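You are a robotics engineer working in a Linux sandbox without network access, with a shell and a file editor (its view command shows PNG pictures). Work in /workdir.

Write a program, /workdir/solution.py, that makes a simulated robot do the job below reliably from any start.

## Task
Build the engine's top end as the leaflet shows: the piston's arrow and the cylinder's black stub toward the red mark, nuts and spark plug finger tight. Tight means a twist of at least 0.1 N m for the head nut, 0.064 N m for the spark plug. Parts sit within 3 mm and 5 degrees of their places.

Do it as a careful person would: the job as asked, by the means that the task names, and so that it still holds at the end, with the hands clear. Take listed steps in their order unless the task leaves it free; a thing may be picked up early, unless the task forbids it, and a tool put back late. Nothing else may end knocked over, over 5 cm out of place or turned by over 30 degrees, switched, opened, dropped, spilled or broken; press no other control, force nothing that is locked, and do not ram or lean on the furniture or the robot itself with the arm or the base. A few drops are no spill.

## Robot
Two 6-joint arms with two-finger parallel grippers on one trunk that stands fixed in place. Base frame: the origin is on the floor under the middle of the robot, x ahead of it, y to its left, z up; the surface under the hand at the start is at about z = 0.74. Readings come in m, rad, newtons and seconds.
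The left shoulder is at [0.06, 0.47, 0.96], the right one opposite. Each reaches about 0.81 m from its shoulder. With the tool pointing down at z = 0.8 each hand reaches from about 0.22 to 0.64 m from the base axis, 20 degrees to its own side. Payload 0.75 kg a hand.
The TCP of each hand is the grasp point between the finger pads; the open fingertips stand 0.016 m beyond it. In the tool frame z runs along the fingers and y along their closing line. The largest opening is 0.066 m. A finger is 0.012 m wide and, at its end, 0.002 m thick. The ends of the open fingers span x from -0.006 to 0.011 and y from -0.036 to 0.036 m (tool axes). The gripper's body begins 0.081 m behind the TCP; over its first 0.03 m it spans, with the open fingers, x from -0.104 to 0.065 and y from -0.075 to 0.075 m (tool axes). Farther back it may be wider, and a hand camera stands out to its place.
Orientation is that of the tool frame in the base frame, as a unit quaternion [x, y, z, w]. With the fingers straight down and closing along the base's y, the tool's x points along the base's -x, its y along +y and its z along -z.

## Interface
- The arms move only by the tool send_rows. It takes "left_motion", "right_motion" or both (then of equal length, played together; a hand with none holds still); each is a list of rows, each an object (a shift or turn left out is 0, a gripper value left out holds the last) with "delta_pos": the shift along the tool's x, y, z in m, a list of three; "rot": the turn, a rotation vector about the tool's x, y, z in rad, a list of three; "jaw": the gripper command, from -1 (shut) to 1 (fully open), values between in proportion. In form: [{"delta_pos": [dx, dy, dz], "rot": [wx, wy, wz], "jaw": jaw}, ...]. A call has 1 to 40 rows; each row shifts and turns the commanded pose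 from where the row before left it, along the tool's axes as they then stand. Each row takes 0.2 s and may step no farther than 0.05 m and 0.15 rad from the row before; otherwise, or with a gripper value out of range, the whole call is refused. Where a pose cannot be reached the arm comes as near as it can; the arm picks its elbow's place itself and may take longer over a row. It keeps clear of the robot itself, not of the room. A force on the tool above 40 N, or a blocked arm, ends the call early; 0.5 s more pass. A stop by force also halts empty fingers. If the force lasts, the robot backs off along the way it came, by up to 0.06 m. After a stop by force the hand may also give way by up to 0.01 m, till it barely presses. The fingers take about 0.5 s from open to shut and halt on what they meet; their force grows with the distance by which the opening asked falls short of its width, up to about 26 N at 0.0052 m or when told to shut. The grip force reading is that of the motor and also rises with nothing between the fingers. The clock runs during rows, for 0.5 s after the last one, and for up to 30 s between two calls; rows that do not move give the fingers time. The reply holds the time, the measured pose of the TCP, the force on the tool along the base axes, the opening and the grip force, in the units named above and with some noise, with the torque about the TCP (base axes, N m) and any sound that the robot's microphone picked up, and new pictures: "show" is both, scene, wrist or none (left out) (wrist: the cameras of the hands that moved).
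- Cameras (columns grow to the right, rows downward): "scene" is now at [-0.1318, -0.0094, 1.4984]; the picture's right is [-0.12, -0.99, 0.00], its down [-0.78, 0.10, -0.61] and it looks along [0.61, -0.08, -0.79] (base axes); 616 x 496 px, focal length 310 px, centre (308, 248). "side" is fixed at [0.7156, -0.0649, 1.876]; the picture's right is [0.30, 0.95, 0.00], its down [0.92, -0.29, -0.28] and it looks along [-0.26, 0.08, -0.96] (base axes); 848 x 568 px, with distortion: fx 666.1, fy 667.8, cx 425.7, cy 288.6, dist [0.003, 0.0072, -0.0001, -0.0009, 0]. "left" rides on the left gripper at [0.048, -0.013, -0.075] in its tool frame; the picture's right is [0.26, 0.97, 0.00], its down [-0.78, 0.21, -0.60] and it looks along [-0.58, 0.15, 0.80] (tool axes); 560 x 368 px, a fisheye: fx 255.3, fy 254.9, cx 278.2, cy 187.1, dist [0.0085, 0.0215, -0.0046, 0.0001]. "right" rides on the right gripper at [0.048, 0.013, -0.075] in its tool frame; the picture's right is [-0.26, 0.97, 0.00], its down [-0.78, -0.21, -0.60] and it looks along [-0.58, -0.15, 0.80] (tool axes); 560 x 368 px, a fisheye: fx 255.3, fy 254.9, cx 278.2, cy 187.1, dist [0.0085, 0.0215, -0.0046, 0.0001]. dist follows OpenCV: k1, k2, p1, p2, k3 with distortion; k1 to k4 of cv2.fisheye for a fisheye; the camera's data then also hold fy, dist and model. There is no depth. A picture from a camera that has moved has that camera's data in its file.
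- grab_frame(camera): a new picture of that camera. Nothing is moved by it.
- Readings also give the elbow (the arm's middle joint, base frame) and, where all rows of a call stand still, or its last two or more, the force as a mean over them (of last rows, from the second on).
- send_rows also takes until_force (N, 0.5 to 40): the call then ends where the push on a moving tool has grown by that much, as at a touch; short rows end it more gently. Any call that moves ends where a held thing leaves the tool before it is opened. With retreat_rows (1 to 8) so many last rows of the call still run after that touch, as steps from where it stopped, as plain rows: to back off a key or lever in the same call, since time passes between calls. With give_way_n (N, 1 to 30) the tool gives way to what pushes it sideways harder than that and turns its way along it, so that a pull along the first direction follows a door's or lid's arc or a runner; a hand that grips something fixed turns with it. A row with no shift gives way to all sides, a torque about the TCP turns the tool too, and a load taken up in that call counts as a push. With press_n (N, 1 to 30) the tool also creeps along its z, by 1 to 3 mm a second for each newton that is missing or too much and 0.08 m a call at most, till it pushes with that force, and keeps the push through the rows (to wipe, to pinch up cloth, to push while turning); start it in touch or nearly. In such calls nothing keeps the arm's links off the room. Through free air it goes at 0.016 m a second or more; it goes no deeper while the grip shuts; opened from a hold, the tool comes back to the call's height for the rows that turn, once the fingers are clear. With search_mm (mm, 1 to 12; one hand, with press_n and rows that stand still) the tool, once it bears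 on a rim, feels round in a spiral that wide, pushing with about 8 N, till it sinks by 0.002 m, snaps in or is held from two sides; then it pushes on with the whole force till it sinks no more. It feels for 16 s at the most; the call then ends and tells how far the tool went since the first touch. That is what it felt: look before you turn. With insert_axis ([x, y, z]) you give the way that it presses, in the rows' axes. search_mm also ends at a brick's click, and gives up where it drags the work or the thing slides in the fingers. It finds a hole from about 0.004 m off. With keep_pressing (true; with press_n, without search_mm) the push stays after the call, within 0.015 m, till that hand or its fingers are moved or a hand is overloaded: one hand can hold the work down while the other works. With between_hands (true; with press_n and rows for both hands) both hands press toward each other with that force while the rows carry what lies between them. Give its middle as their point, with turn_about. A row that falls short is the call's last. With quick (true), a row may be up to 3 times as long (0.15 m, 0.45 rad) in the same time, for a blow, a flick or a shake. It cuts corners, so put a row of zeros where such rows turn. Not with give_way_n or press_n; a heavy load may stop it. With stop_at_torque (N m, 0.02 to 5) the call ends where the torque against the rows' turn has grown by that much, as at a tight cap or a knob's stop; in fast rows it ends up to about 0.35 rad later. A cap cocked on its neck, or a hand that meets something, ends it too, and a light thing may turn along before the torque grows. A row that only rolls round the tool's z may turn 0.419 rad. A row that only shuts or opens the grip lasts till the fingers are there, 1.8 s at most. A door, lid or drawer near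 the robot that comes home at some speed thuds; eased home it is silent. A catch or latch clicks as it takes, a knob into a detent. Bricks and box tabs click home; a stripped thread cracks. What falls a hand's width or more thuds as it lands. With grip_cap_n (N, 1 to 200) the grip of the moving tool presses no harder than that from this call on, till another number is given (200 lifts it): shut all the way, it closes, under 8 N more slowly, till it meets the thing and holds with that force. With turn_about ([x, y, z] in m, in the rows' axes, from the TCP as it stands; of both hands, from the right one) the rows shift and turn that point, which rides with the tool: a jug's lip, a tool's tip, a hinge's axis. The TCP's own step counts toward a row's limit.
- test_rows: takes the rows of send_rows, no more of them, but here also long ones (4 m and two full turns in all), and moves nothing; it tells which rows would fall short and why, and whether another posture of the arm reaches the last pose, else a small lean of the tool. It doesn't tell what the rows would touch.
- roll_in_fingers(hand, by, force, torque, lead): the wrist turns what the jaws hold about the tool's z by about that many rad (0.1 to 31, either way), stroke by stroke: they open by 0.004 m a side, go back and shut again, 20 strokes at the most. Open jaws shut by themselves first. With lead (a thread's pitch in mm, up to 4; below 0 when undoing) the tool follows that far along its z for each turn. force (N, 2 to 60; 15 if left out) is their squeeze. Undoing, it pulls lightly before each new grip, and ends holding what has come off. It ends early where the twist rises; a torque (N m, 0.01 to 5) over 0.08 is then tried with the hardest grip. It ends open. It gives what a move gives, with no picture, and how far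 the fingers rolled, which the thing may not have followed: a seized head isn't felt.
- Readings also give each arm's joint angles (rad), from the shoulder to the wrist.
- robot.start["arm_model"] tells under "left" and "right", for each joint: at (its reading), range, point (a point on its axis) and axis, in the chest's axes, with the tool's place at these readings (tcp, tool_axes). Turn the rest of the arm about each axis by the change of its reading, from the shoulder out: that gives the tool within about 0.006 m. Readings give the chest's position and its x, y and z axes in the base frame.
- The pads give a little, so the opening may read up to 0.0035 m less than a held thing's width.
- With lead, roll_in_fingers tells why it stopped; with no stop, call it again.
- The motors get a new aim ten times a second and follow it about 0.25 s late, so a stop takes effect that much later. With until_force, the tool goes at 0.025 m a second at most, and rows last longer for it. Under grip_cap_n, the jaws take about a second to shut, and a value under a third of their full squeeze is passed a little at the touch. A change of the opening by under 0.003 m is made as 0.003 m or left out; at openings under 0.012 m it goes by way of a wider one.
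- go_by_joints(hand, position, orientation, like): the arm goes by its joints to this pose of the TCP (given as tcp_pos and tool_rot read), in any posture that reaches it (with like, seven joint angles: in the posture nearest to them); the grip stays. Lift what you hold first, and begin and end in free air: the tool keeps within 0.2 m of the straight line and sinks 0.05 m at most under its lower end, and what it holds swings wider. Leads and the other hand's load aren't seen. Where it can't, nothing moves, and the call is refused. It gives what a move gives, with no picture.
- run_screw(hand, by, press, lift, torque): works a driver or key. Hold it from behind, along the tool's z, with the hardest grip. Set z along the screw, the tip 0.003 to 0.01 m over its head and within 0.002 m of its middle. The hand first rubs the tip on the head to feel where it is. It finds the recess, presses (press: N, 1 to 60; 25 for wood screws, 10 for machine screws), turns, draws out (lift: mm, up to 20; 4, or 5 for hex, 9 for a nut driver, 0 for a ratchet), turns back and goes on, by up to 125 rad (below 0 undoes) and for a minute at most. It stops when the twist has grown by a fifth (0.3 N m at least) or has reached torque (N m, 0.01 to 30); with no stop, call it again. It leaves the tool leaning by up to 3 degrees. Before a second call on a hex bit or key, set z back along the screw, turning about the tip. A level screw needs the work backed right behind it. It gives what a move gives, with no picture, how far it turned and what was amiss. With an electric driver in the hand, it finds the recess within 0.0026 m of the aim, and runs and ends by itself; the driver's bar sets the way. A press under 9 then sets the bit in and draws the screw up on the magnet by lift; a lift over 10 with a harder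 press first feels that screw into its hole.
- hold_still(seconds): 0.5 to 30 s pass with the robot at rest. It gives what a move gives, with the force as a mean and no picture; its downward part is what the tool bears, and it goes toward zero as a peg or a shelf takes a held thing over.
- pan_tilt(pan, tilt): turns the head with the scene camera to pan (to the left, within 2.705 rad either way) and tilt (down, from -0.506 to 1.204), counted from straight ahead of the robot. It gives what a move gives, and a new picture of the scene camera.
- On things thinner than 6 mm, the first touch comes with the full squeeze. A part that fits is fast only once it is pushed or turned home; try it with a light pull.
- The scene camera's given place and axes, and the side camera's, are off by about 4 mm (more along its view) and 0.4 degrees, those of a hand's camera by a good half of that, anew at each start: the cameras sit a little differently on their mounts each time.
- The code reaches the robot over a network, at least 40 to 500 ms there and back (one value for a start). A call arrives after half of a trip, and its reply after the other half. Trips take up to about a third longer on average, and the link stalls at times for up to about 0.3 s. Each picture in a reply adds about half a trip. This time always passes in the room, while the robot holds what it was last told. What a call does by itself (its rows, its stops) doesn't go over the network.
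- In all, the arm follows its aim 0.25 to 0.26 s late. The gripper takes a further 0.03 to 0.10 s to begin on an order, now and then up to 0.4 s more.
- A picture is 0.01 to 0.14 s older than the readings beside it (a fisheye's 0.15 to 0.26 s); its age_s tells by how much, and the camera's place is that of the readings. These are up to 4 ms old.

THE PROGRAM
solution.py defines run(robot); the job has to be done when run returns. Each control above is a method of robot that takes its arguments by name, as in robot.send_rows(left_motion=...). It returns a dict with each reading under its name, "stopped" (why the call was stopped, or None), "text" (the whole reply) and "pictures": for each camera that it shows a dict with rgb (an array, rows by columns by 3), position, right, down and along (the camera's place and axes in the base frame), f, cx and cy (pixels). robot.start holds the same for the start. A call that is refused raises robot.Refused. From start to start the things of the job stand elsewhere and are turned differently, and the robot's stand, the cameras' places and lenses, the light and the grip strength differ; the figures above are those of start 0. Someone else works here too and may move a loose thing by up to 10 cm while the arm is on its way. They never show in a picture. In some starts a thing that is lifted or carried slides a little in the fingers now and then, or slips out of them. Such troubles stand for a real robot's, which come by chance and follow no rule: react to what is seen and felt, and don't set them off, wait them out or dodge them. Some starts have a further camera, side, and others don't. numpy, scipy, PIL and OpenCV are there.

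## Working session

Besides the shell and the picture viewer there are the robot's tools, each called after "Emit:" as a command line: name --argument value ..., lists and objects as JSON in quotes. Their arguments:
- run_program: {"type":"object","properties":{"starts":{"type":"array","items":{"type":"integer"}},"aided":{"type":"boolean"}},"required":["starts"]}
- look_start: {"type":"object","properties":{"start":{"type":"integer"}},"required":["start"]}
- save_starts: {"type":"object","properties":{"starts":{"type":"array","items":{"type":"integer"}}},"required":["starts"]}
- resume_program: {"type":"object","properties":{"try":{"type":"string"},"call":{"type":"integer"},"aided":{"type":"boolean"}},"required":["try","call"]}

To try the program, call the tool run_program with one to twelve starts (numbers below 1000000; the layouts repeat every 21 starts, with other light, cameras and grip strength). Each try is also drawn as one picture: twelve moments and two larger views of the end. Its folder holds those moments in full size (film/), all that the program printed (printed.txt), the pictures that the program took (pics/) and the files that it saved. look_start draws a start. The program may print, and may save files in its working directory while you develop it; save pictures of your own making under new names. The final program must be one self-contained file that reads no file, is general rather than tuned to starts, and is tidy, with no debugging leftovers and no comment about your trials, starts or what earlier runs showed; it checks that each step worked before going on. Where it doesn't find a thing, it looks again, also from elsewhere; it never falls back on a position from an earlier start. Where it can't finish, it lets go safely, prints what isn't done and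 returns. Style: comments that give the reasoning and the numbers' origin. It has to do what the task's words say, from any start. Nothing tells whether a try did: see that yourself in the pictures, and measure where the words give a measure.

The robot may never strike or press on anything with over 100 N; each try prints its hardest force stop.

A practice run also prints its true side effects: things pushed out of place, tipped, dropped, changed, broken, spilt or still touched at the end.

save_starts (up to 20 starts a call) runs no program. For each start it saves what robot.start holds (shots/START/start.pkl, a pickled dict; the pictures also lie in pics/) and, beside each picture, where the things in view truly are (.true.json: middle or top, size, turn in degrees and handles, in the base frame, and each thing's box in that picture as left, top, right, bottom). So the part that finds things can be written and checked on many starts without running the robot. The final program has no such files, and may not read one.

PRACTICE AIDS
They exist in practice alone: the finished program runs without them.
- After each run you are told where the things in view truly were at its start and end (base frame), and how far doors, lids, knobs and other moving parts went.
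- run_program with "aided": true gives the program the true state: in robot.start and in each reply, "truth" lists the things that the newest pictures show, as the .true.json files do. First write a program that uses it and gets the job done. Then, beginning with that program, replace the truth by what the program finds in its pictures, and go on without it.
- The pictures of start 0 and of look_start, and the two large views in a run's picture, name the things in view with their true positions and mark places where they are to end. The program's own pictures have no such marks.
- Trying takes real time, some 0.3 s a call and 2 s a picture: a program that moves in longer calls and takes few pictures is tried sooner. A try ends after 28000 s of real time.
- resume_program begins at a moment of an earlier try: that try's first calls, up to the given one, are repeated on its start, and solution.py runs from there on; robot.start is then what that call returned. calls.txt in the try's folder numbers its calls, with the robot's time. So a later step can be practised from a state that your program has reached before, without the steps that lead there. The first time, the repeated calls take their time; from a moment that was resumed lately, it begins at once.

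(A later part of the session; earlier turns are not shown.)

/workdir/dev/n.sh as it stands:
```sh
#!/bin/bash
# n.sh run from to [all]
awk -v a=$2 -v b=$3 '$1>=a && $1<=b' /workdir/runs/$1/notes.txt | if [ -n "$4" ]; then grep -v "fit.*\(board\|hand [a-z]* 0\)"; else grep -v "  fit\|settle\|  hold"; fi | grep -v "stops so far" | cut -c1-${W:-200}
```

Emit:
run_program --starts '[38,44,45,41,49,50,51,55,56,58,60,43]' --aided true

```text
start 38: the program ran to its end; ended at 1471 s after 586 calls; force stops 3, the hardest at 40 N; side effects: none; picture: runs/018_start38/film.png
truly, at the start (base frame, m): piston middle [0.427, -0.085, 0.757], turned 19.0 degrees; wrist pin middle [0.491, 0.146, 0.766], turned -85.0 degrees; green base gasket middle [0.479, 0.265, 0.763], turned -85.0 degrees; finned cylinder middle [0.692, 0.206, 0.767], turned 90.0 degrees; copper head gasket middle [0.579, -0.229, 0.763], turned -92.0 degrees; cylinder head middle [0.76, -0.252, 0.758], turned -117.0 degrees; head nut middle [0.466, -0.227, 0.748], turned -114.0 degrees; head nut middle [0.516, -0.12, 0.756], turned -93.0 degrees; head nut middle [0.403, -0.35, 0.748], turned 13.0 degrees; head nut middle [0.385, -0.142, 0.748], turned -104.0 degrees; spark plug middle [0.689, -0.26, 0.758], turned 55.0 degrees; piston parts board middle [0.538, 0.21, 0.752], turned -85.0 degrees
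truly, at the end (base frame, m): piston middle [0.563, -0.045, 0.866], turned -91.0 degrees; wrist pin middle [0.563, -0.045, 0.865], turned -90.0 degrees; green base gasket middle [0.563, -0.044, 0.833], turned -90.0 degrees; finned cylinder middle [0.564, -0.05, 0.86], turned -90.0 degrees; copper head gasket middle [0.564, -0.045, 0.888], turned 90.0 degrees; cylinder head middle [0.76, -0.252, 0.758], turned -117.0 degrees; head nut middle [0.466, -0.227, 0.748], turned -114.0 degrees; head nut middle [0.516, -0.12, 0.756], turned -93.0 degrees; head nut middle [0.403, -0.35, 0.748], turned 13.0 degrees; head nut middle [0.385, -0.142, 0.748], turned -104.0 degrees; spark plug middle [0.689, -0.26, 0.758], turned 54.0 degrees; piston parts board middle [0.533, 0.21, 0.752], turned -85.0 degrees; head parts board middle [0.632, -0.291, 0.753], turned -92.0 degrees
trouble: the head gasket has slipped out
trouble: the head isn't to be found
trouble: the head isn't to be found
trouble: the head isn't to be found
trouble: the head isn't to be found
GAVE UP the head
 586 1471 END cpu 217.1

start 44: the program ran to its end; ended at 3945 s after 1280 calls; force stops 1, the hardest at 40 N; side effects: none; picture: runs/018_start44/film.png
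truly, at the start (base frame, m): piston middle [0.428, 0.025, 0.757], turned -112.0 degrees; wrist pin middle [0.469, 0.16, 0.766], turned -102.0 degrees; green base gasket middle [0.49, 0.278, 0.763], turned -102.0 degrees; finned cylinder middle [0.468, 0.108, 0.777], turned -12.0 degrees; copper head gasket middle [0.569, -0.244, 0.763], turned -87.0 degrees; cylinder head middle [0.7, -0.278, 0.761], turned 141.0 degrees; head nut middle [0.402, -0.046, 0.748], turned 133.0 degrees; head nut middle [0.393, -0.11, 0.748], turned 85.0 degrees; head nut middle [0.486, -0.312, 0.748], turned 67.0 degrees; head nut middle [0.637, -0.364, 0.758], turned 143.0 degrees; spark plug middle [0.465, -0.077, 0.748], turned -44.0 degrees; piston parts board middle [0.532, 0.208, 0.752], turned -102.0 degrees; head parts board middle [0.627, -0.301, 0.753], turned -87.0 degrees
truly, at the end (base frame, m): piston middle [0.563, -0.045, 0.866], turned -91.0 degrees; wrist pin middle [0.565, -0.045, 0.865], turned -89.0 degrees; green base gasket middle [0.563, -0.044, 0.833], turned -90.0 degrees; finned cylinder middle [0.563, -0.051, 0.86], turned -91.0 degrees; copper head gasket middle [0.564, -0.045, 0.888], turned -91.0 degrees; cylinder head middle [0.563, -0.045, 0.9], turned 88.0 degrees; head nut middle [0.543, -0.071, 0.912], turned 80.0 degrees; head nut middle [0.542, -0.019, 0.912], turned 24.0 degrees; head nut middle [0.583, -0.071, 0.912], turned 25.0 degrees; head nut middle [0.584, -0.019, 0.912], turned 140.0 degrees; spark plug middle [0.563, -0.045, 0.93], turned 150.0 degrees; piston parts board middle [0.532, 0.208, 0.752], turned -102.0 degrees; head parts board middle [0.627, -0.301, 0.753], turned -87.0 degrees
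nut tightened with about 0.28 N m
nut tightened with about 0.25 N m
nut tightened with about 0.19 N m
nut tightened with about 0.26 N m
plug tightened with about 0.38 N m
1280 3944 END cpu 237.1

start 45: the program ran to its end; ended at 3081 s after 1035 calls; force stops 0; side effects: none; picture: runs/018_start45/film.png
truly, at the start (base frame, m): piston middle [0.422, -0.132, 0.757], turned 60.0 degrees; wrist pin middle [0.424, 0.131, 0.766], turned -105.0 degrees; green base gasket middle [0.453, 0.247, 0.763], turned -105.0 degrees; finned cylinder middle [0.543, 0.143, 0.777], turned 56.0 degrees; copper head gasket middle [0.423, -0.291, 0.763], turned -89.0 degrees; cylinder head middle [0.52, -0.255, 0.761], turned 143.0 degrees; head nut middle [0.328, -0.315, 0.748], turned -118.0 degrees; head nut middle [0.659, -0.224, 0.748], turned 166.0 degrees; head nut middle [0.366, -0.023, 0.748], turned 20.0 degrees; head nut middle [0.534, -0.375, 0.758], turned 19.0 degrees; spark plug middle [0.483, -0.36, 0.758], turned -163.0 degrees; head parts board middle [0.479, -0.351, 0.753], turned -89.0 degrees; piston parts board middle [0.49, 0.175, 0.752], turned -105.0 degrees
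truly, at the end (base frame, m): piston middle [0.514, -0.095, 0.866], turned -89.0 degrees; wrist pin middle [0.515, -0.095, 0.865], turned -90.0 degrees; green base gasket middle [0.512, -0.095, 0.833], turned -90.0 degrees; finned cylinder middle [0.514, -0.1, 0.86], turned -90.0 degrees; copper head gasket middle [0.513, -0.095, 0.888], turned 90.0 degrees; cylinder head middle [0.513, -0.094, 0.9], turned -90.0 degrees; head nut middle [0.492, -0.069, 0.912], turned 55.0 degrees; head nut middle [0.533, -0.069, 0.912], turned -156.0 degrees; head nut middle [0.492, -0.121, 0.912], turned 51.0 degrees; head nut middle [0.533, -0.121, 0.912], turned 180.0 degrees; spark plug middle [0.513, -0.094, 0.93], turned -149.0 degrees; head parts board middle [0.479, -0.351, 0.753], turned -89.0 degrees; piston parts board middle [0.491, 0.174, 0.752], turned -105.0 degrees; folded blue t-shirt middle [0.53, 0.754, 0.769], turned -89.0 degrees
trouble: the piston has slipped out
trouble: the piston has slipped out
trouble: the piston doesn't go in
nut tightened with about 0.31 N m
nut tightened with about -0.00 N m
nut tightened with about 0.11 N m
nut tightened with about 0.18 N m
plug tightened with about 0.39 N m
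1035 3081 END cpu 205.1

start 41: the program ran to its end; ended at 3157 s after 1084 calls; force stops 0; side effects: none; picture: runs/018_start41/film.png
truly, at the start (base frame, m): piston middle [0.622, -0.167, 0.757], turned 131.0 degrees; wrist pin middle [0.505, 0.143, 0.766], turned -90.0 degrees; green base gasket middle [0.502, 0.263, 0.763], turned -90.0 degrees; finned cylinder middle [0.663, 0.305, 0.776], turned -104.0 degrees; copper head gasket middle [0.474, -0.263, 0.763], turned -90.0 degrees; cylinder head middle [0.351, -0.465, 0.751], turned 158.0 degrees; head nut middle [0.392, -0.262, 0.748], turned 140.0 degrees; head nut middle [0.473, -0.137, 0.756], turned -47.0 degrees; head nut middle [0.467, -0.348, 0.758], turned 20.0 degrees; head nut middle [0.528, -0.03, 0.756], turned 169.0 degrees; spark plug middle [0.524, -0.452, 0.748], turned 104.0 degrees
truly, at the end (base frame, m): piston middle [0.513, -0.094, 0.866], turned -91.0 degrees; wrist pin middle [0.515, -0.094, 0.865], turned -89.0 degrees; green base gasket middle [0.514, -0.095, 0.833], turned -91.0 degrees; finned cylinder middle [0.514, -0.1, 0.86], turned -90.0 degrees; copper head gasket middle [0.512, -0.096, 0.888], turned -90.0 degrees; cylinder head middle [0.513, -0.094, 0.9], turned 89.0 degrees; head nut middle [0.533, -0.121, 0.912], turned -67.0 degrees; head nut middle [0.492, -0.121, 0.912], turned -12.0 degrees; head nut middle [0.492, -0.069, 0.912], turned 0.0 degrees; head nut middle [0.533, -0.069, 0.912], turned 109.0 degrees; spark plug middle [0.513, -0.094, 0.93], turned -80.0 degrees; head parts board middle [0.529, -0.323, 0.753], turned -90.0 degrees; piston parts board middle [0.557, 0.203, 0.752], turned -90.0 degrees; folded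 blue t-shirt middle [0.53, 0.754, 0.769], turned -89.0 degrees
trouble: the cylinder has slipped out
nut tightened with about 0.24 N m
nut tightened with about 0.38 N m
nut tightened with about 0.22 N m
nut tightened with about 0.23 N m
plug tightened with about 0.30 N m
1084 3157 END cpu 224.4

start 49: the program ran to its end; ended at 2680 s after 906 calls; force stops 0; side effects: none; picture: runs/018_start49/film.png
truly, at the start (base frame, m): piston middle [0.437, 0.205, 0.767], turned -170.0 degrees; wrist pin middle [0.438, 0.165, 0.766], turned -96.0 degrees; green base gasket middle [0.448, 0.285, 0.763], turned -96.0 degrees; finned cylinder middle [0.554, 0.3, 0.777], turned -70.0 degrees; copper head gasket middle [0.397, -0.24, 0.763], turned -88.0 degrees; cylinder head middle [0.61, -0.013, 0.751], turned -79.0 degrees; head nut middle [0.31, -0.255, 0.748], turned 13.0 degrees; head nut middle [0.319, -0.007, 0.748], turned -36.0 degrees; head nut middle [0.342, -0.067, 0.748], turned -107.0 degrees; head nut middle [0.555, -0.31, 0.758], turned 92.0 degrees; spark plug middle [0.603, -0.334, 0.748], turned 85.0 degrees; head parts board middle [0.454, -0.298, 0.753], turned -88.0 degrees; piston parts board middle [0.496, 0.219, 0.752], turned -96.0 degrees
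truly, at the end (base frame, m): piston middle [0.464, -0.045, 0.866], turned -91.0 degrees; wrist pin middle [0.464, -0.044, 0.865], turned -90.0 degrees; green base gasket middle [0.463, -0.045, 0.833], turned 90.0 degrees; finned cylinder middle [0.463, -0.05, 0.86], turned -90.0 degrees; copper head gasket middle [0.463, -0.045, 0.888], turned 90.0 degrees; cylinder head middle [0.463, -0.045, 0.9], turned -91.0 degrees; head nut middle [0.483, -0.071, 0.912], turned 170.0 degrees; head nut middle [0.483, -0.019, 0.912], turned 26.0 degrees; head nut middle [0.442, -0.019, 0.912], turned -2.0 degrees; head nut middle [0.442, -0.071, 0.912], turned 166.0 degrees; spark plug middle [0.463, -0.045, 0.93], turned -131.0 degrees; head parts board middle [0.454, -0.298, 0.753], turned -88.0 degrees; piston parts board middle [0.496, 0.218, 0.752], turned -96.0 degrees
nut tightened with about 0.22 N m
nut tightened with about 0.26 N m
nut tightened with about 0.27 N m
nut tightened with about 0.35 N m
plug tightened with about 0.41 N m
 906 2680 END cpu 179.9

start 50: the program ran to its end; ended at 2539 s after 898 calls; force stops 0; side effects: none; picture: runs/018_start50/film.png
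truly, at the start (base frame, m): piston middle [0.474, -0.058, 0.765], turned 83.0 degrees; wrist pin middle [0.366, 0.098, 0.766], turned -93.0 degrees; green base gasket middle [0.37, 0.218, 0.763], turned -93.0 degrees; finned cylinder middle [0.546, 0.032, 0.773], turned -69.0 degrees; copper head gasket middle [0.393, -0.34, 0.763], turned -90.0 degrees; cylinder head middle [0.399, -0.143, 0.759], turned 92.0 degrees; head nut middle [0.509, -0.204, 0.756], turned 40.0 degrees; head nut middle [0.275, -0.33, 0.748], turned -8.0 degrees; head nut middle [0.541, -0.459, 0.758], turned -133.0 degrees; head nut middle [0.304, -0.456, 0.748], turned -99.0 degrees; spark plug middle [0.584, -0.415, 0.748], turned 68.0 degrees; folded blue t-shirt middle [0.48, 0.704, 0.769], turned -89.0 degrees; folded blue t-shirt middle [0.488, 0.695, 0.749], turned -91.0 degrees; head parts board middle [0.448, -0.4, 0.753], turned -90.0 degrees; piston parts board middle [0.422, 0.155, 0.752], turned -93.0 degrees
truly, at the end (base frame, m): piston middle [0.464, -0.145, 0.866], turned -90.0 degrees; wrist pin middle [0.465, -0.145, 0.865], turned -90.0 degrees; green base gasket middle [0.462, -0.145, 0.833], turned 90.0 degrees; finned cylinder middle [0.464, -0.15, 0.86], turned -90.0 degrees; copper head gasket middle [0.463, -0.145, 0.888], turned -90.0 degrees; cylinder head middle [0.464, -0.145, 0.9], turned -90.0 degrees; head nut middle [0.442, -0.119, 0.912], turned -34.0 degrees; head nut middle [0.442, -0.171, 0.912], turned 133.0 degrees; head nut middle [0.483, -0.171, 0.912], turned -81.0 degrees; head nut middle [0.483, -0.119, 0.912], turned -136.0 degrees; spark plug middle [0.464, -0.145, 0.93], turned -60.0 degrees; head parts board middle [0.448, -0.4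, 0.753], turned -90.0 degrees; piston parts board middle [0.422, 0.155, 0.752], turned -93.0 degrees; folded blue t-shirt middle [0.48, 0.704, 0.769], turned -89.0 degrees; folded blue t-shirt middle [0.488, 0.695, 0.749], turned -91.0 degrees
trouble: the head has slipped out
nut tightened with about 0.33 N m
nut tightened with about 0.39 N m
nut tightened with about 0.33 N m
nut tightened with about 0.42 N m
plug tightened with about 0.45 N m
 898 2539 END cpu 199.9

start 51: the program ran to its end; ended at 3019 s after 1014 calls; force stops 1, the hardest at 40 N; side effects: none; picture: runs/018_start51/film.png
truly, at the start (base frame, m): piston middle [0.524, 0.259, 0.767], turned -165.0 degrees; wrist pin middle [0.398, 0.16, 0.766], turned -85.0 degrees; green base gasket middle [0.385, 0.28, 0.763], turned -85.0 degrees; finned cylinder middle [0.33, 0.047, 0.767], turned 57.0 degrees; copper head gasket middle [0.393, -0.24, 0.763], turned -90.0 degrees; cylinder head middle [0.352, -0.427, 0.759], turned 155.0 degrees; head nut middle [0.554, -0.48, 0.748], turned -142.0 degrees; head nut middle [0.502, -0.093, 0.756], turned -39.0 degrees; head nut middle [0.578, -0.336, 0.748], turned -132.0 degrees; head nut middle [0.362, -0.123, 0.748], turned 53.0 degrees; spark plug middle [0.538, -0.386, 0.758], turned 172.0 degrees; head parts board middle [0.448, -0.3, 0.753], turned -90.0 degrees; piston parts board middle [0.445, 0.225, 0.752], turned -85.0 degrees
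truly, at the end (base frame, m): piston middle [0.463, -0.045, 0.866], turned -90.0 degrees; wrist pin middle [0.464, -0.045, 0.865], turned 90.0 degrees; green base gasket middle [0.464, -0.045, 0.833], turned 90.0 degrees; finned cylinder middle [0.463, -0.05, 0.86], turned -90.0 degrees; copper head gasket middle [0.464, -0.045, 0.888], turned 90.0 degrees; cylinder head middle [0.463, -0.045, 0.9], turned 90.0 degrees; head nut middle [0.442, -0.019, 0.912], turned -2.0 degrees; head nut middle [0.483, -0.019, 0.912], turned -134.0 degrees; head nut middle [0.483, -0.071, 0.912], turned -128.0 degrees; head nut middle [0.442, -0.071, 0.912], turned 176.0 degrees; spark plug middle [0.463, -0.045, 0.93], turned -61.0 degrees; head parts board middle [0.448, -0.3, 0.753], turned -90.0 degrees; piston parts board middle [0.445, 0.221, 0.752], turned -85.0 degrees
nut tightened with about 0.28 N m
nut tightened with about 0.32 N m
nut tightened with about 0.23 N m
trouble: the nut isn't where it was
nut tightened with about 0.11 N m
plug tightened with about 0.41 N m
1014 3019 END cpu 198.2

start 55: the program ran to its end; ended at 1309 s after 452 calls; force stops 0; side effects: none; picture: runs/018_start55/film.png
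truly, at the start (base frame, m): piston middle [0.537, 0.071, 0.757], turned 78.0 degrees; wrist pin middle [0.405, 0.183, 0.766], turned -95.0 degrees; green base gasket middle [0.412, 0.303, 0.763], turned -95.0 degrees; finned cylinder middle [0.318, 0.032, 0.767], turned 98.0 degrees; copper head gasket middle [0.468, -0.221, 0.763], turned -80.0 degrees; cylinder head middle [0.31, -0.155, 0.751], turned 102.0 degrees; head nut middle [0.369, -0.267, 0.748], turned -37.0 degrees; head nut middle [0.374, -0.166, 0.748], turned 30.0 degrees; head nut middle [0.465, -0.419, 0.748], turned 0.0 degrees; head nut middle [0.287, -0.466, 0.748], turned 121.0 degrees; spark plug middle [0.592, -0.402, 0.748], turned -66.0 degrees; piston parts board middle [0.462, 0.238, 0.752], turned -95.0 degrees
truly, at the end (base frame, m): piston middle [0.464, -0.042, 0.88], turned -90.0 degrees; wrist pin middle [0.456, -0.041, 0.879], turned 90.0 degrees; green base gasket middle [0.463, -0.046, 0.833], turned 90.0 degrees; finned cylinder middle [0.539, -0.496, 0.767], turned 98.0 degrees; copper head gasket middle [0.468, -0.221, 0.763], turned -80.0 degrees; cylinder head middle [0.31, -0.155, 0.751], turned 102.0 degrees; head nut middle [0.369, -0.267, 0.748], turned -37.0 degrees; head nut middle [0.374, -0.166, 0.748], turned 30.0 degrees; head nut middle [0.465, -0.419, 0.748], turned 0.0 degrees; head nut middle [0.287, -0.466, 0.748], turned 121.0 degrees; spark plug middle [0.592, -0.402, 0.748], turned -66.0 degrees; piston parts board middle [0.462, 0.239, 0.752], turned -95.0 degrees; head parts board middle [0.532, -0.27, 0.753], turned -80.0 degrees
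trouble: the cylinder sticks on its way in
trouble: the cylinder sticks on its way in
trouble: the cylinder sticks on its way in
trouble: the cylinder sticks on its way in
GAVE UP the cylinder
 452 1309 END cpu 177.6

start 56: the program ran to its end; ended at 2843 s after 986 calls; force stops 0; side effects: none; picture: runs/018_start56/film.png
truly, at the start (base frame, m): piston middle [0.466, 0.087, 0.767], turned 84.0 degrees; wrist pin middle [0.379, 0.123, 0.766], turned -84.0 degrees; green base gasket middle [0.363, 0.242, 0.763], turned -84.0 degrees; finned cylinder middle [0.315, -0.02, 0.767], turned -106.0 degrees; copper head gasket middle [0.367, -0.342, 0.763], turned -75.0 degrees; cylinder head middle [0.521, -0.316, 0.761], turned -128.0 degrees; head nut middle [0.308, -0.131, 0.748], turned 76.0 degrees; head nut middle [0.365, -0.42, 0.758], turned 176.0 degrees; head nut middle [0.322, -0.194, 0.748], turned 76.0 degrees; head nut middle [0.413, -0.527, 0.748], turned 18.0 degrees; spark plug middle [0.349, -0.12, 0.748], turned 88.0 degrees; head parts board middle [0.436, -0.386, 0.753], turned -75.0 degrees; piston parts board middle [0.424, 0.188, 0.752], turned -84.0 degrees
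truly, at the end (base frame, m): piston middle [0.464, -0.094, 0.866], turned -90.0 degrees; wrist pin middle [0.465, -0.095, 0.865], turned -91.0 degrees; green base gasket middle [0.464, -0.095, 0.833], turned 90.0 degrees; finned cylinder middle [0.464, -0.099, 0.86], turned -90.0 degrees; copper head gasket middle [0.463, -0.096, 0.888], turned 90.0 degrees; cylinder head middle [0.463, -0.095, 0.9], turned -90.0 degrees; head nut middle [0.442, -0.069, 0.912], turned -117.0 degrees; head nut middle [0.442, -0.121, 0.912], turned 149.0 degrees; head nut middle [0.483, -0.121, 0.912], turned -5.0 degrees; head nut middle [0.483, -0.069, 0.912], turned 160.0 degrees; spark plug middle [0.463, -0.095, 0.93], turned -61.0 degrees; head parts board middle [0.436, -0.386, 0.753], turned -75.0 degrees; piston parts board middle [0.424, 0.188, 0.752], turned -84.0 degrees; folded blue t-shirt middle [0.48, 0.754, 0.769], turned -89.0 degrees; folded blue t-shirt middle [0.488, 0.745, 0.749], turned -91.0 degrees
nut tightened with about 0.28 N m
nut tightened with about 0.25 N m
nut tightened with about 0.22 N m
nut tightened with about 0.25 N m
plug tightened with about 0.31 N m
 986 2843 END cpu 188.3

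start 58: the program ran to its end; ended at 2831 s after 1005 calls; force stops 0; side effects: none; picture: runs/018_start58/film.png
truly, at the start (base frame, m): piston middle [0.6, -0.043, 0.757], turned 131.0 degrees; wrist pin middle [0.434, 0.106, 0.766], turned -98.0 degrees; green base gasket middle [0.448, 0.226, 0.763], turned -98.0 degrees; finned cylinder middle [0.344, 0.11, 0.772], turned -152.0 degrees; copper head gasket middle [0.389, -0.335, 0.763], turned -90.0 degrees; cylinder head middle [0.354, -0.575, 0.751], turned -14.0 degrees; head nut middle [0.461, -0.315, 0.758], turned 123.0 degrees; head nut middle [0.538, -0.391, 0.758], turned -128.0 degrees; head nut middle [0.485, -0.537, 0.748], turned -28.0 degrees; head nut middle [0.477, -0.257, 0.747], turned 9.0 degrees; spark plug middle [0.331, -0.219, 0.748], turned -10.0 degrees; piston parts board middle [0.494, 0.158, 0.752], turned -98.0 degrees; head parts board middle [0.444, -0.395, 0.753], turned -90.0 degrees
truly, at the end (base frame, m): piston middle [0.463, -0.144, 0.866], turned -90.0 degrees; wrist pin middle [0.464, -0.145, 0.865], turned -89.0 degrees; green base gasket middle [0.463, -0.144, 0.833], turned -90.0 degrees; finned cylinder middle [0.463, -0.15, 0.86], turned -90.0 degrees; copper head gasket middle [0.463, -0.146, 0.888], turned 90.0 degrees; cylinder head middle [0.464, -0.144, 0.9], turned -90.0 degrees; head nut middle [0.483, -0.171, 0.912], turned 171.0 degrees; head nut middle [0.442, -0.119, 0.912], turned -63.0 degrees; head nut middle [0.483, -0.119, 0.919], turned -49.0 degrees; head nut middle [0.442, -0.171, 0.912], turned -166.0 degrees; spark plug middle [0.331, -0.219, 0.748], turned -10.0 degrees; head parts board middle [0.444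, -0.395, 0.753], turned -90.0 degrees; folded blue t-shirt middle [0.48, 0.704, 0.769], turned -89.0 degrees; piston parts board middle [0.494, 0.158, 0.752], turned -98.0 degrees; folded blue t-shirt middle [0.488, 0.695, 0.749], turned -91.0 degrees
nut tightened with about 0.21 N m
nut tightened with about 0.19 N m
nut tightened with about 0.22 N m
trouble: the nut has slipped out
trouble: the nut isn't to be found
trouble: the nut isn't to be found
trouble: the nut isn't to be found
GAVE UP head nut 4
1005 2831 END cpu 263.5

start 60: the program ran to its end; ended at 982 s after 385 calls; force stops 0; side effects: none; picture: runs/018_start60/film.png
truly, at the start (base frame, m): piston middle [0.324, 0.043, 0.757], turned -50.0 degrees; wrist pin middle [0.364, 0.185, 0.766], turned -102.0 degrees; green base gasket middle [0.385, 0.303, 0.763], turned -102.0 degrees; finned cylinder middle [0.497, 0.25, 0.777], turned -155.0 degrees; copper head gasket middle [0.488, -0.269, 0.763], turned -92.0 degrees; cylinder head middle [0.585, -0.085, 0.751], turned -82.0 degrees; head nut middle [0.591, -0.299, 0.758], turned 57.0 degrees; head nut middle [0.488, -0.176, 0.748], turned -124.0 degrees; head nut middle [0.334, -0.511, 0.748], turned -27.0 degrees; head nut middle [0.638, -0.358, 0.758], turned 60.0 degrees; spark plug middle [0.588, -0.234, 0.758], turned 172.0 degrees; piston parts board middle [0.427, 0.233, 0.752], turned -102.0 degrees; head parts board middle [0.54, -0.331, 0.753], turned -92.0 degrees
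truly, at the end (base frame, m): piston middle [0.464, -0.044, 0.866], turned -90.0 degrees; wrist pin middle [0.452, 0.477, 0.745], turned -130.0 degrees; green base gasket middle [0.463, -0.045, 0.833], turned 89.0 degrees; finned cylinder middle [0.497, 0.25, 0.777], turned -155.0 degrees; copper head gasket middle [0.488, -0.269, 0.763], turned -92.0 degrees; cylinder head middle [0.585, -0.085, 0.751], turned -82.0 degrees; head nut middle [0.591, -0.299, 0.758], turned 57.0 degrees; head nut middle [0.488, -0.176, 0.748], turned -124.0 degrees; head nut middle [0.334, -0.511, 0.748], turned -27.0 degrees; head nut middle [0.638, -0.358, 0.758], turned 60.0 degrees; spark plug middle [0.588, -0.234, 0.758], turned 172.0 degrees; piston parts board middle [0.427, 0.233, 0.752], turned -102.0 degrees; head parts board middle [0.54, -0.331, 0.753], turned -92.0 degrees
trouble: the pin sticks on its way in
trouble: the pin doesn't go in
trouble: the pin doesn't go in
trouble: the pin doesn't go in
GAVE UP the wrist pin
 385  982 END cpu 97.93

start 43: the program ran to its end; ended at 2515 s after 964 calls; force stops 0; side effects: none; picture: runs/018_start43/film.png
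truly, at the start (base frame, m): piston middle [0.375, -0.056, 0.761], turned -133.0 degrees; wrist pin middle [0.362, 0.216, 0.766], turned -113.0 degrees; green base gasket middle [0.406, 0.327, 0.763], turned -113.0 degrees; finned cylinder middle [0.55, 0.245, 0.777], turned -28.0 degrees; copper head gasket middle [0.382, -0.246, 0.763], turned -91.0 degrees; cylinder head middle [0.654, -0.357, 0.751], turned 68.0 degrees; head nut middle [0.305, -0.447, 0.748], turned -94.0 degrees; head nut middle [0.283, -0.272, 0.748], turned 51.0 degrees; head nut middle [0.315, -0.116, 0.748], turned 32.0 degrees; head nut middle [0.337, -0.493, 0.748], turned 68.0 degrees; spark plug middle [0.436, -0.148, 0.752], turned 119.0 degrees; head parts board middle [0.436, -0.306, 0.753], turned -91.0 degrees; piston parts board middle [0.434, 0.251, 0.752], turned -113.0 degrees
truly, at the end (base frame, m): piston middle [0.463, -0.045, 0.866], turned -90.0 degrees; wrist pin middle [0.464, -0.045, 0.865], turned 90.0 degrees; green base gasket middle [0.462, -0.044, 0.833], turned -90.0 degrees; finned cylinder middle [0.463, -0.05, 0.86], turned -90.0 degrees; copper head gasket middle [0.464, -0.045, 0.888], turned 90.0 degrees; cylinder head middle [0.464, -0.045, 0.9], turned 90.0 degrees; head nut middle [0.484, -0.019, 0.919], turned -130.0 degrees; head nut middle [0.442, -0.019, 0.912], turned 3.0 degrees; head nut middle [0.483, -0.071, 0.912], turned 3.0 degrees; head nut middle [0.442, -0.071, 0.912], turned 59.0 degrees; spark plug middle [0.436, -0.148, 0.752], turned 119.0 degrees; head parts board middle [0.436, -0.306, 0.753], turned -91.0 degrees; piston parts board middle [0.434, 0.251, 0.752], turned -113.0 degrees
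nut tightened with about 0.23 N m
nut tightened with about 0.22 N m
nut tightened with about 0.25 N m
trouble: the nut has slipped out
trouble: the nut isn't to be found
trouble: the nut isn't to be found
trouble: the nut isn't to be found
GAVE UP head nut 4
 964 2515 END cpu 236.1
```

```bash
cd /workdir; grep -n "=====\|TROUBLE" runs/018_start55/notes.txt | cut -d: -f2- | tr '\n' ';'; echo; W=190 dev/n.sh 018_start55 118 215 | grep -v "colour\|inspect"
```

```text
   0    0 ===== finding the parts;  36  105 ===== the base gasket;  98  278 ===== the piston; 163  450 ===== the wrist pin; 248  678 ===== the cylinder; 337  934 TROUBLE the cylinder sticks on its way in; 369 1036 TROUBLE the cylinder sticks on its way in; 405 1156 TROUBLE the cylinder sticks on its way in; 441 1276 TROUBLE the cylinder sticks on its way in;
 121  338 put at [0.7 -0.6 0.5 -0.2 -0.4 0.1]
 129  355 plan piston direct 2.26 1.894 [0.1, 0.0] -> 2.26 right False TRUE [  16. -151.   17.] yaw -14.0/-15 tilt 0/0 est-true [-7.  -0.7  0.1]
 141  389 grip piston right at[-1.  0. 26.] az180 p15 width 0.0339 off [0.7 -0.4 -1.3 -0.1 -0.1 0.1] [0.6 -0.4 -0.9 -0.1 -0.1 0.2] TRUE [  16. -151.   17.] yaw -14.0/-15 tilt 0/0 est-true [-
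 144  394 bring piston 2.314
 152  423 align [0.3 0.1 -2.9 0.0 -0.1 -0.3] TRUE [ -1.   7. 152.] yaw -90.0/-91 tilt 0/0 est-true [-6.7 -1.8 -0. ]
 155  434 align [0.6 -0.1 -0.2 -0.3 -0.1 0.3] TRUE [ -1.   7. 155.] yaw -90.0/-90 tilt 1/0 est-true [-6.8 -2.1 -0.4]
 157  438 enter piston (0, 0) short -0.3077 [0.4 -0.4 -8.3 -0.3 -0.0 0.0] TRUE [ -1.   7. 143.] yaw -90.0/-90 tilt 0/0 est-true [-7.1 -1.8 -0.4]
 158  442 advance F 0 0 0 [0.2 -0.3 0.0 -0.3 -0.0 0.1]
 159  442 sunk [0.0 -0.4 4.2 -0.1 -0.1 -0.2] TRUE [ -1.   7. 130.] yaw -90.0/-90 tilt 0/0 est-true [-7.2 -1.5  0.4]
 163  450 placed [0.6 -0.2 0.0 0.5 0.0 -0.9] TRUE [ -1.   7. 126.] yaw -90.0/-91 tilt 0/1 est-true [-7.2 -2.   0.4]
 163  450 SNAP s3
 163  450 ===== the wrist pin
 168  468 plan pin direct 1.065 0.1923 [0.6, inf] -> 1.065 left False TRUE [-229.  -52.   26.] yaw -95.0/-5 tilt 90/10 est-true [-5.7 -0.8  0.1]
 179  495 grip pin left at[10.  0. -2.] az0 p-25 width 0.0084 off [0.2 0.6 -1.1 -0.1 -0.1 0.2] [0.2 0.7 0.0 0.2 -0.0 0.3] TRUE [-230.  -52.   26.] yaw -95.0/-5 tilt 89/12 est-true [-5.8 -1.8
 182  500 bring pin 0.3889
 187  518 hole [  0.492 -18.203 125.113] [0.5 -0.5 -0.1 0.2 0.1 -0.3]
 192  534 align [0.3 1.3 0.6 -0.6 0.9 0.4] TRUE [  1. -31. 126.] yaw 90.0/-180 tilt 91/14 est-true [-7.3 -0.9 -0. ]
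 195  542 align [1.0 0.7 0.1 -0.4 0.2 -0.6] TRUE [ -0. -32. 125.] yaw 90.0/179 tilt 92/15 est-true [-7.  -1.5  0.3]
 197  548 align [0.1 -0.0 -0.2 -0.5 0.1 0.4] TRUE [ -0. -31. 125.] yaw 91.0/-180 tilt 92/15 est-true [-7.1 -0.8 -0.2]
 198  551 enter pin (0, 0) short 4.794 [-2.2 1.3 -1.1 -0.5 -0.2 -0.0] TRUE [  1. -25. 124.] yaw 91.0/180 tilt 92/15 est-true [-6.8 -1.4  0.4]
 204  567 align [-0.7 0.2 -1.1 -0.4 0.1 0.2] TRUE [ -0. -30. 124.] yaw 90.0/180 tilt 92/15 est-true [-7.3 -1.3  0.1]
 208  579 align [0.1 0.0 -0.4 -0.4 0.2 -0.3] TRUE [ -0. -31. 125.] yaw 90.0/180 tilt 92/15 est-true [-7.  -0.9 -0.3]
 210  583 enter pin (0, 0) short 1.713 [-5.3 -1.2 -13.7 0.7 -2.3 0.6] TRUE [ -0. -21. 125.] yaw 91.0/180 tilt 92/16 est-true [ -7.7  -3.2 -13.5]
 211  587 advance F 0 0 0 [4.3 0.9 -1.8 -0.5 -0.1 0.1]
 212  588 advance F 0 0 0 [4.0 1.6 -1.0 -0.4 -0.0 0.1]
 213  590 advance F 0 0 0 [3.3 1.6 -0.4 -0.4 0.1 0.1]
 214  591 advance F 3 0 0 [-3.9 -1.2 2.3 -0.3 0.7 0.2]
 215  592 pin in [-4.5 -1.4 2.2 -0.3 0.7 0.2] TRUE [ -5.  -5. 140.] yaw 89.0/-180 tilt 89/15 est-true [ -7.7  -3.5 -12.9] TRUE [ -6.   8. 141.] yaw -90.0/-91 tilt 14/0 est-true [ -8.3  -6.2 
```

```bash
cd /workdir; grep -n "=====\|TROUBLE" runs/018_start60/notes.txt | cut -d: -f2- | tr '\n' ';'; echo; W=200 dev/n.sh 018_start60 130 250 | grep -v "colour\|inspect"
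```

```text
   0    0 ===== finding the parts;  53  141 ===== the base gasket; 112  288 ===== the piston; 166  444 ===== the wrist pin; 221  575 TROUBLE the pin sticks on its way in; 267  688 TROUBLE the pin doesn't go in; 318  814 TROUBLE the pin doesn't go in; 375  957 TROUBLE the pin doesn't go in;
 131  342 grip piston right at[-1.  0. 26.] az180 p15 width 0.0342 off [-0.1 -0.1 -1.1 0.2 0.1 0.2] [-0.3 -1.4 -0.9 0.2 -0.0 0.1] TRUE [ -85. -135.   17.] yaw -50.0/-50 tilt 0/1 est-true [-4.1  2.6  0
 134  347 bring piston 3.073
 143  380 align [-0.4 0.8 0.1 -0.5 -0.0 -0.3] TRUE [  3.   4. 155.] yaw -90.0/-90 tilt 1/1 est-true [-3.2  3.   0.1]
 148  398 align [0.2 0.4 1.1 -0.3 0.2 -0.1] TRUE [  4.   4. 156.] yaw -90.0/-90 tilt 1/0 est-true [-3.6  3.4  0. ]
 149  401 enter piston (0, 0) short 6.282 [-1.5 1.7 -1.7 -0.1 0.8 -0.5] TRUE [  3.   5. 149.] yaw -90.0/-90 tilt 2/1 est-true [-3.4  3.8  0.2]
 154  415 align [1.1 -0.0 0.0 -0.9 -1.6 0.2] TRUE [  5.   3. 155.] yaw -90.0/-90 tilt 2/2 est-true [-2.8  4.1 -0. ]
 158  429 align [-0.1 -0.5 -0.4 -0.3 0.2 0.2] TRUE [  4.   3. 154.] yaw -90.0/-90 tilt 1/0 est-true [-3.5  3.7  0.6]
 160  433 enter piston (0, 0) short 0.9265 [-0.1 0.0 -7.1 -0.3 0.2 -0.0] TRUE [  4.   3. 144.] yaw -90.0/-90 tilt 1/0 est-true [-3.   3.5 -0.1]
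 161  436 advance F 0 0 0 [0.2 0.3 0.9 -0.3 0.3 -0.2]
 162  437 sunk [0.4 0.3 5.1 -0.4 0.1 -0.1] TRUE [  4.   3. 131.] yaw -90.0/-90 tilt 1/0 est-true [-2.7  2.9  0.5]
 166  444 placed [0.0 -0.1 -0.2 -0.2 -0.1 0.2] TRUE [  3.   3. 126.] yaw -90.0/-90 tilt 0/0 est-true [-3.2  3.4  0.2]
 166  444 SNAP s3
 166  444 ===== the wrist pin
 171  461 plan pin direct 0.8033 0.145 [0.4, inf] -> 0.8033 left False TRUE [-227.  -95.   27.] yaw -102.0/169 tilt 90/2 est-true [-5.   3.  -0.8]
 183  491 grip pin left at[-10.  -0.  -2.] az180 p-30 width 0.0084 off [-0.5 0.3 0.1 -0.2 0.2 -0.1] [0.4 0.2 0.5 -0.2 0.5 -0.2] TRUE [-227.  -97.   27.] yaw -101.0/168 tilt 90/1 est-true [-3.   2.9 -0
 186  496 bring pin 0.1686
 192  514 hole [  0.081 -17.514 125.173] [0.0 0.2 -0.1 -0.1 -0.0 0.3]
 197  529 align [0.1 0.8 0.1 0.4 0.0 -0.3] TRUE [  2. -34. 125.] yaw 90.0/-0 tilt 90/15 est-true [-3.4  2.9  0.2]
 199  532 enter pin (0, 0) short -0.9896 [8.0 0.4 -13.1 -1.1 -1.7 0.9] TRUE [  4. -23. 125.] yaw 90.0/1 tilt 90/16 est-true [ -2.5   1.  -12.4]
 200  536 advance F 0 0 0 [-4.6 -0.3 -5.6 0.4 0.9 -0.2]
 201  537 advance F 0 0 0 [-4.6 -0.2 -5.5 0.4 1.0 -0.2]
 202  538 advance F 0 0 0 [-4.4 -0.4 -5.8 0.4 1.0 -0.2]
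 203  540 advance F 3 0 0 [-4.2 -0.1 -5.3 0.6 1.0 -0.2]
 205  543 advance F 6 0 0 [-3.2 -1.1 -2.1 0.5 0.2 0.2]
 208  550 advance F 4 0 0.9 [-4.0 -0.2 -2.5 0.6 0.7 0.0]
 209  551 advance F 4 0 0.9 [-3.9 -0.6 -2.7 0.3 0.6 -0.1]
 212  557 advance F 4 0 -0.9 [-4.2 -0.4 -2.8 0.7 0.4 -0.2]
 213  558 advance F 4 0 -0.9 [-4.0 -1.3 -3.1 0.7 0.4 -0.2]
 216  564 advance F 4 0.9 0 [-3.7 1.4 -6.0 0.8 0.4 -0.0]
 219  571 advance F 4 -0.9 0 [-4.9 0.2 -6.6 0.8 0.7 -0.1]
 221  575 TROUBLE the pin sticks on its way in
 223  578 bring pin 0.3382
 227  584 hole [  0.049 -17.513 125.028] [0.0 0.2 -0.3 -0.1 0.2 -0.1]
 230  592 align [-0.0 -0.1 0.1 -0.2 0.4 -0.5] TRUE [  2. -35. 137.] yaw 88.0/-1 tilt 93/15 est-true [ -2.4   1.9 -11.7]
 231  594 enter pin (0, 0) short 6.076 [0.9 -1.9 -2.4 -0.0 0.6 -0.2] TRUE [  4. -30. 135.] yaw 89.0/-0 tilt 92/15 est-true [ -2.4   1.4 -11.6]
 236  606 align [-0.1 -0.4 0.1 0.1 -1.6 -0.0] TRUE [  2. -35. 136.] yaw 89.0/0 tilt 91/15 est-true [ -2.5   1.6 -10.6]
 237  609 enter pin (0, 0) short 6.413 [0.6 -3.0 -2.3 -0.2 0.3 -0.2] TRUE [  5. -30. 135.] yaw 88.0/-0 tilt 93/16 est-true [ -2.8   1.4 -11.3]
 243  625 align [-0.5 0.1 -0.4 -0.2 -0.6 -0.5] TRUE [  2. -35. 137.] yaw 88.0/-0 tilt 93/16 est-true [ -2.9   1.9 -11.3]
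 244  628 enter pin (0, 0.9) short 6.593 [0.4 -1.8 -1.4 -0.1 0.5 -0.6] TRUE [  4. -30. 135.] yaw 87.0/-1 tilt 94/15 est-true [ -2.9   1.8 -10.7]
 250  644 align [-1.1 -0.1 -0.8 0.1 0.9 -0.7] TRUE [  2. -36. 135.] yaw 88.0/-1 tilt 93/15 est-true [ -2.4   1.6 -11.5]
```

```bash
cd /workdir; for r in runs/018_*; do grep -B2 "SLID" $r/notes.txt | grep -v "^--" | awk -v r=${r#runs/018_start} '{ if ($0 ~ /SLID/) {print r, last, $0} else if ($0 ~ /fit/) last=$5" "$6" "$7" "$8}' | cut -c1-150; done
```

```text
44 piston 0.63 n213 s3.6  179  520   hold [0.475 0.611 0.614] SLID [1.3 -1.8 0.1 -4.7 -3.9 -0.2]
45 head 0.49 n318 s2.6  451 1200   hold [0.272 0.468 0.324] SLID [0.1 -0.1 -5.6 -0.5 1.0 -0.1]
49 head 0.50 n260 s2.5  368  933   hold [0.428 0.586 0.585] SLID [2.0 0.3 -3.2 0.4 -4.8 0.8]
55 pin 0.56 n42 s4.0  210  583   hold [0.36  0.562 0.575] SLID [0.7 -0.9 -14.3 1.0 -3.1 0.7]
55 cylinder 0.62 n120 s1.3  330  906   hold [0.453 0.655 0.654] SLID [3.3 -1.0 1.2 -1.1 -4.7 0.6]
55 cylinder 0.54 n116 s1.4  354  981   hold [0.458 0.592 0.502] SLID [1.4 -0.2 0.0 -0.1 -0.9 0.5]
55 cylinder 0.63 n491 s0.4  371 1040   hold [0.358 0.634] SLID [2.9 0.1 1.5 0.1 -4.2 -0.1]
55 cylinder 0.31 n302 s2.1  407 1159   hold [0.283 0.465] SLID [0.0 0.0 0.0 0.0 0.0 0.0]
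60 pin 0.58 n41 s4.5  199  532   hold [0.34  0.341 0.616] SLID [1.4 1.3 -13.0 -1.5 -2.2 1.4]
60 pin 0.48 n61 s2.7  303  775   hold [0.498 0.542 0.633] SLID [-0.7 0.8 7.2 3.1 3.9 -0.9]
60 pin 0.51 n63 s1.8  371  946   hold [0.477 0.546 0.612] SLID [-0.2 0.5 3.9 0.6 -0.7 -0.1]
```

```bash
cd /workdir; for n in 58 43; do c=$(grep "nut has slipped" runs/018_start$n/notes.txt | awk '{print $1}'); W=200 dev/n.sh 018_start$n $((c-22)) $c | grep -v "colour\|inspect"; done; grep -h "turned \[" runs/018_*/notes.txt | awk '{print $4,$5,$6,$9,$10}' | tr '\n' ';'
```

```text
 749 2141 grip nut right at[0. 0. 9.] az0 p10 width 0.0124 off [0.8 0.2 0.1 0.1 -0.3 0.2] [-0.3 1.5 0.1 -0.3 -0.5 0.0] TRUE [391.  28.   7.] yaw -28.0/4 tilt 0/0 est-true [-6.3 -1.1 -0.1]
 752 2146 first stroke 0.313 1 -170
 753 2148 bring nut 0.9201
 761 2176 align [-0.7 0.0 -0.4 0.6 1.0 -0.0] TRUE [-26.  28. 183.] yaw 70.0/100 tilt 1/1 est-true [-7.3 -0.6  1.7]
 762 2180 set on [-0.1 0.1 -0.1 0.2 0.2 -0.1]
 763 2187 turned [-0.1 -0.1 -1.2 -0.4 0.1 -119.7] 0.0124
 764 2190 STOPPED stopped in row 9 (right hand): the held thing left the tool; the comma [-4.3, 7.8, -3.9] [13.8, 12.4, 4.3]
 764 2190 TROUBLE the nut has slipped out
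 706 1913 grip nut right at[-0.  1.  9.] az120 p30 width 0.0123 off [-0.7 -0.1 0.6 0.5 0.1 0.4] [-1.1 -0.1 0.9 0.5 0.2 0.2] TRUE [ 400. -158.    8.] yaw -95.0/-5 tilt 0/0 est-true [-3.6 -1.6  1.5]
 709 1917 first stroke 1.643 0 -310
 710 1918 bring nut 0.3298
 718 1944 align [0.2 -0.6 -4.6 -2.6 -1.1 0.4] TRUE [-29.  22. 178.] yaw -130.0/-40 tilt 0/3 est-true [-1.2 -3.3  2.7]
 720 1952 STOPPED stopped in row 9 (right hand): the held thing left the tool; the comma [-2.1, 1.7, -0.7] [-8.2, -7.3, -3.8]
 720 1952 TROUBLE the nut has slipped out
[0.3 0.8 -1.4 -119.9] 0.0123;[-0.3 0.3 -1.1 -120.3] 0.0123;[0.5 0.3 -1.4 -120.2] 0.0123;[-0.4 0.0 -1.6 -120.4] 0.0123;[-0.2 0.5 -5.1 -59.7] 0.0101;[0.2 -0.6 -1.4 -119.8] 0.0122;[0.6 -0.1 -1.6 -119.9] 0.0122;[-0.3 -0.1 -1.7 -119.9] 0.0122;[-0.1 -0.1 -1.5 -60.0] 0.0122;[0.3 -0.2 -2.2 -59.6] 0.0122;[-0.4 -0.2 -1.7 -60.4] 0.0122;[-0.1 -0.7 -2.0 -60.1] 0.0122;[-0.4 0.2 -5.5 -59.8] 0.0101;[-0.6 2.5 1.6 -120.2] 0.0123;[-0.1 -0.1 -0.9 -119.9] 0.0122;[0.2 -0.3 -1.0 -119.9] 0.0123;[0.2 0.4 -0.9 -120.1] 0.0123;[-0.0 -0.3 -1.0 -59.7] 0.0123;[0.8 0.1 -4.3 -59.9] 0.0103;[-0.1 -0.2 -1.5 -120.3] 0.0122;[0.4 -0.5 -1.5 -120.4] 0.0122;[0.0 -0.3 -1.8 -119.8] 0.0122;[0.1 0.2 -1.1 -59.9] 0.0122;[0.5 -0.4 -4.8 -60.3] 0.01;[1.0 1.1 0.4 -119.7] 0.0122;[-1.1 -0.1 -1.6 -60.1] 0.0122;[0.5 -0.2 -1.8 -119.8] 0.0122;[-1.2 0.1 -0.9 -119.6] 0.0122;[-0.8 0.1 -4.5 -60.1] 0.0101;[-0.4 -0.9 -1.7 -120.2] 0.0123;[-0.9 0.6 -1.6 -119.9] 0.012;[-0.5 0.6 -1.9 -119.7] 0.012;[3.3 1.9 0.6 -59.8] 0.0123;[-0.4 -0.1 -1.4 -60.2] 0.0123;[-0.6 0.0 -4.1 -60.3] 0.0102;[0.2 -0.3 -1.7 -120.3] 0.0122;[0.5 -0.3 -1.5 -120.0] 0.0122;[0.4 0.7 -1.7 -120.0] 0.0122;[-0.1 -0.2 -1.9 -60.1] 0.0122;[-0.9 0.1 -4.2 -60.3] 0.0102;[-0.1 0.2 -1.7 -120.0] 0.0124;[0.1 0.2 -1.9 -119.5] 0.0124;[-0.5 -0.1 -1.7 -59.9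] 0.0122;[-0.1 -0.1 -1.2 -119.7] 0.0124;
```

```bash
cd /workdir; W=170 dev/n.sh 018_start43 706 722 all | grep -v "engine"; sed -n '712,722p' runs/018_start43/calls.txt | cut -c1-200
```

```text
 706 1913 grip nut right at[-0.  1.  9.] az120 p30 width 0.0123 off [-0.7 -0.1 0.6 0.5 0.1 0.4] [-1.1 -0.1 0.9 0.5 0.2 0.2] TRUE [ 400. -158.    8.] yaw -95.0/-5 tilt 0/0
 709 1917   fit 709_right nut 0.56 n104 s1.7  [0.1 -0.3 0.0 -1.8 -1.1 -0.1]
 709 1917   hold [0.559 0.557]  [0.1 -0.3 0.0 -1.8 -1.1 -0.1]
 709 1917 first stroke 1.643 0 -310
 710 1918   fit 710_right nut 0.55 n104 s1.8  [0.1 -0.2 0.0 -1.8 -1.1 -0.2]
 710 1918   hold [0.553 0.551]  [0.1 -0.2 0.0 -1.7 -1.1 -0.2]
 710 1918 bring nut 0.3298
 713 1928   fit 713_right nut 0.54 n102 s1.1  [-0.2 0.4 -0.5 0.9 0.4 -0.4]
 713 1928   fit 713_left nut 0.62 n34 s0.7  [-0.0 0.2 -0.3 -0.2 -0.0 0.1]
 713 1928   hold [0.582 0.559 0.573]  [-0.3 0.5 -0.7 0.7 0.4 -0.3]
 717 1944   settle right 4 calls False [-0.2 -1.0 -1.2 -0.4 0.7 0.3]
 718 1944   fit 718_right nut 0.51 n97 s4.1  [-0.1 0.1 -3.6 -0.7 -0.8 -0.2]
 718 1944   fit 718_left nut 0.51 n49 s2.6  [-0.2 0.9 -1.1 -0.5 -0.2 -0.1]
 718 1944   hold [0.545 0.539 0.541]  [-0.4 0.9 -4.3 -1.2 -1.0 -0.3]
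 718 1944 align [0.2 -0.6 -4.6 -2.6 -1.1 0.4] TRUE [-29.  22. 178.] yaw -130.0/-40 tilt 0/3 est-true [-1.2 -3.3  2.7]
 720 1952 STOPPED stopped in row 9 (right hand): the held thing left the tool; the comma [-2.1, 1.7, -0.7] [-8.2, -7.3, -3.8]
 720 1952 TROUBLE the nut has slipped out
712 1927.8 s send_rows
713 1928.5 s send_rows
714 1931.6 s send_rows
715 1935.6 s send_rows
716 1939.6 s send_rows
717 1943.6 s send_rows
718 1944.4 s send_rows
719 1949.0 s send_rows
720 1951.7 s send_rows
721 1953.1 s send_rows
722 1957.4 s send_rows
```

```bash
cd /workdir; grep "=====\|TROUBLE\|spotted.*head \|inspect.* head [01]\|STOPPED" runs/018_start38/notes.txt | cut -c1-150 | head -50
```

```text
   0    0 ===== finding the parts
  23   62   spotted 023_right head gasket 0.68 TRUE [182.  16.  23.] yaw -92.0/88 tilt 0/1 est-true [ 0.  -2.2 -0.1]
  56  151 ===== the base gasket
 106  269 ===== the piston
 188  490 ===== the wrist pin
 236  598 ===== the cylinder
 258  654 STOPPED stopped in row 3 (left hand): the force on the tool passed its limit a [-16.1, 7.1, 1.3] [5.2, 2.2, 5.3]
 259  656 STOPPED stopped in row 8 (left hand): the force on the tool passed its limit a [-20.2, 10.5, -1.0] [4.4, 1.4, 3.8]
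 260  657 STOPPED stopped in row 4 (left hand): the force on the tool passed its limit a [-20.8, 8.7, 1.6] [4.7, 1.0, 3.6]
 342  863 ===== the head gasket
 361  910 STOPPED stopped in row 11 (right hand): the held thing left the tool; the comm [5.6, -0.5, 4.7] [-13.6, -4.8, -3.0]
 361  910 TROUBLE the head gasket has slipped out
 371  928   spotted 371_right head gasket 0.76 TRUE [104.   2.  10.] yaw 101.0/102 tilt 178/1 est-true [ 0.9 -1.5  1.5]
 406 1016 ===== the head
 455 1138   spotted 455_right head 0.58 TRUE [205. 196.  18.] yaw -117.0/63 tilt 9/8 est-true [ 2.4 -2.1 -2.1]
 461 1151   inspect 461_right head 0.35 False False
 463 1156   inspect 463_right head 0.56 False False
 465 1163   inspect 465_right head 0.43 False False
 467 1167   spotted 467_right head 0.54 TRUE [205. 196.  18.] yaw -117.0/63 tilt 9/8 est-true [ 2.7 -2.1 -1.9]
 469 1171   inspect 469_right head 0.35 False False
 471 1176   inspect 471_right head 0.56 False False
 473 1183   inspect 473_right head 0.42 False False
 475 1188   spotted 475_right head 0.55 TRUE [205. 196.  18.] yaw -117.0/63 tilt 9/8 est-true [ 2.5 -2.1 -1.6]
 477 1192   inspect 477_right head 0.43 False False
 479 1197   inspect 479_right head 0.56 False False
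 481 1204   inspect 481_right head 0.41 False False
 483 1209   spotted 483_right head 0.55 TRUE [205. 196.  18.] yaw -117.0/63 tilt 9/8 est-true [ 3. -2. -2.]
 485 1212   inspect 485_right head 0.49 False False
 487 1217   inspect 487_right head 0.49 False False
 489 1224   inspect 489_right head 0.41 False False
 489 1224 TROUBLE the head isn't to be found
 491 1229   spotted 491_right head 0.55 TRUE [205. 196.  18.] yaw -117.0/63 tilt 9/8 est-true [ 2.6 -2.  -1.7]
 493 1233   inspect 493_right head 0.47 False False
 495 1238   inspect 495_right head 0.56 False False
 497 1244   inspect 497_right head 0.41 False False
 499 1249   spotted 499_right head 0.56 TRUE [205. 196.  18.] yaw -117.0/63 tilt 9/8 est-true [ 3.  -1.9 -2.2]
 501 1253   inspect 501_right head 0.48 False False
 503 1258   inspect 503_right head 0.57 False False
 505 1264   inspect 505_right head 0.40 False False
 507 1269   spotted 507_right head 0.57 TRUE [205. 196.  18.] yaw -117.0/63 tilt 9/8 est-true [ 2.7 -2.1 -1.9]
 509 1273   inspect 509_right head 0.48 False False
 511 1278   inspect 511_right head 0.57 False False
 513 1285   inspect 513_right head 0.43 False False
 515 1289   spotted 515_right head 0.55 TRUE [205. 196.  18.] yaw -117.0/63 tilt 9/8 est-true [ 2.5 -2.1 -1.6]
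 517 1293   inspect 517_right head 0.49 False False
 519 1298   inspect 519_right head 0.56 False False
 521 1305   inspect 521_right head 0.45 False False
 521 1305 TROUBLE the head isn't to be found
 523 1310   spotted 523_right head 0.56 TRUE [205. 196.  18.] yaw -117.0/63 tilt 9/8 est-true [ 2.6 -2.1 -1.8]
 525 1313   inspect 525_right head 0.49 False False
```

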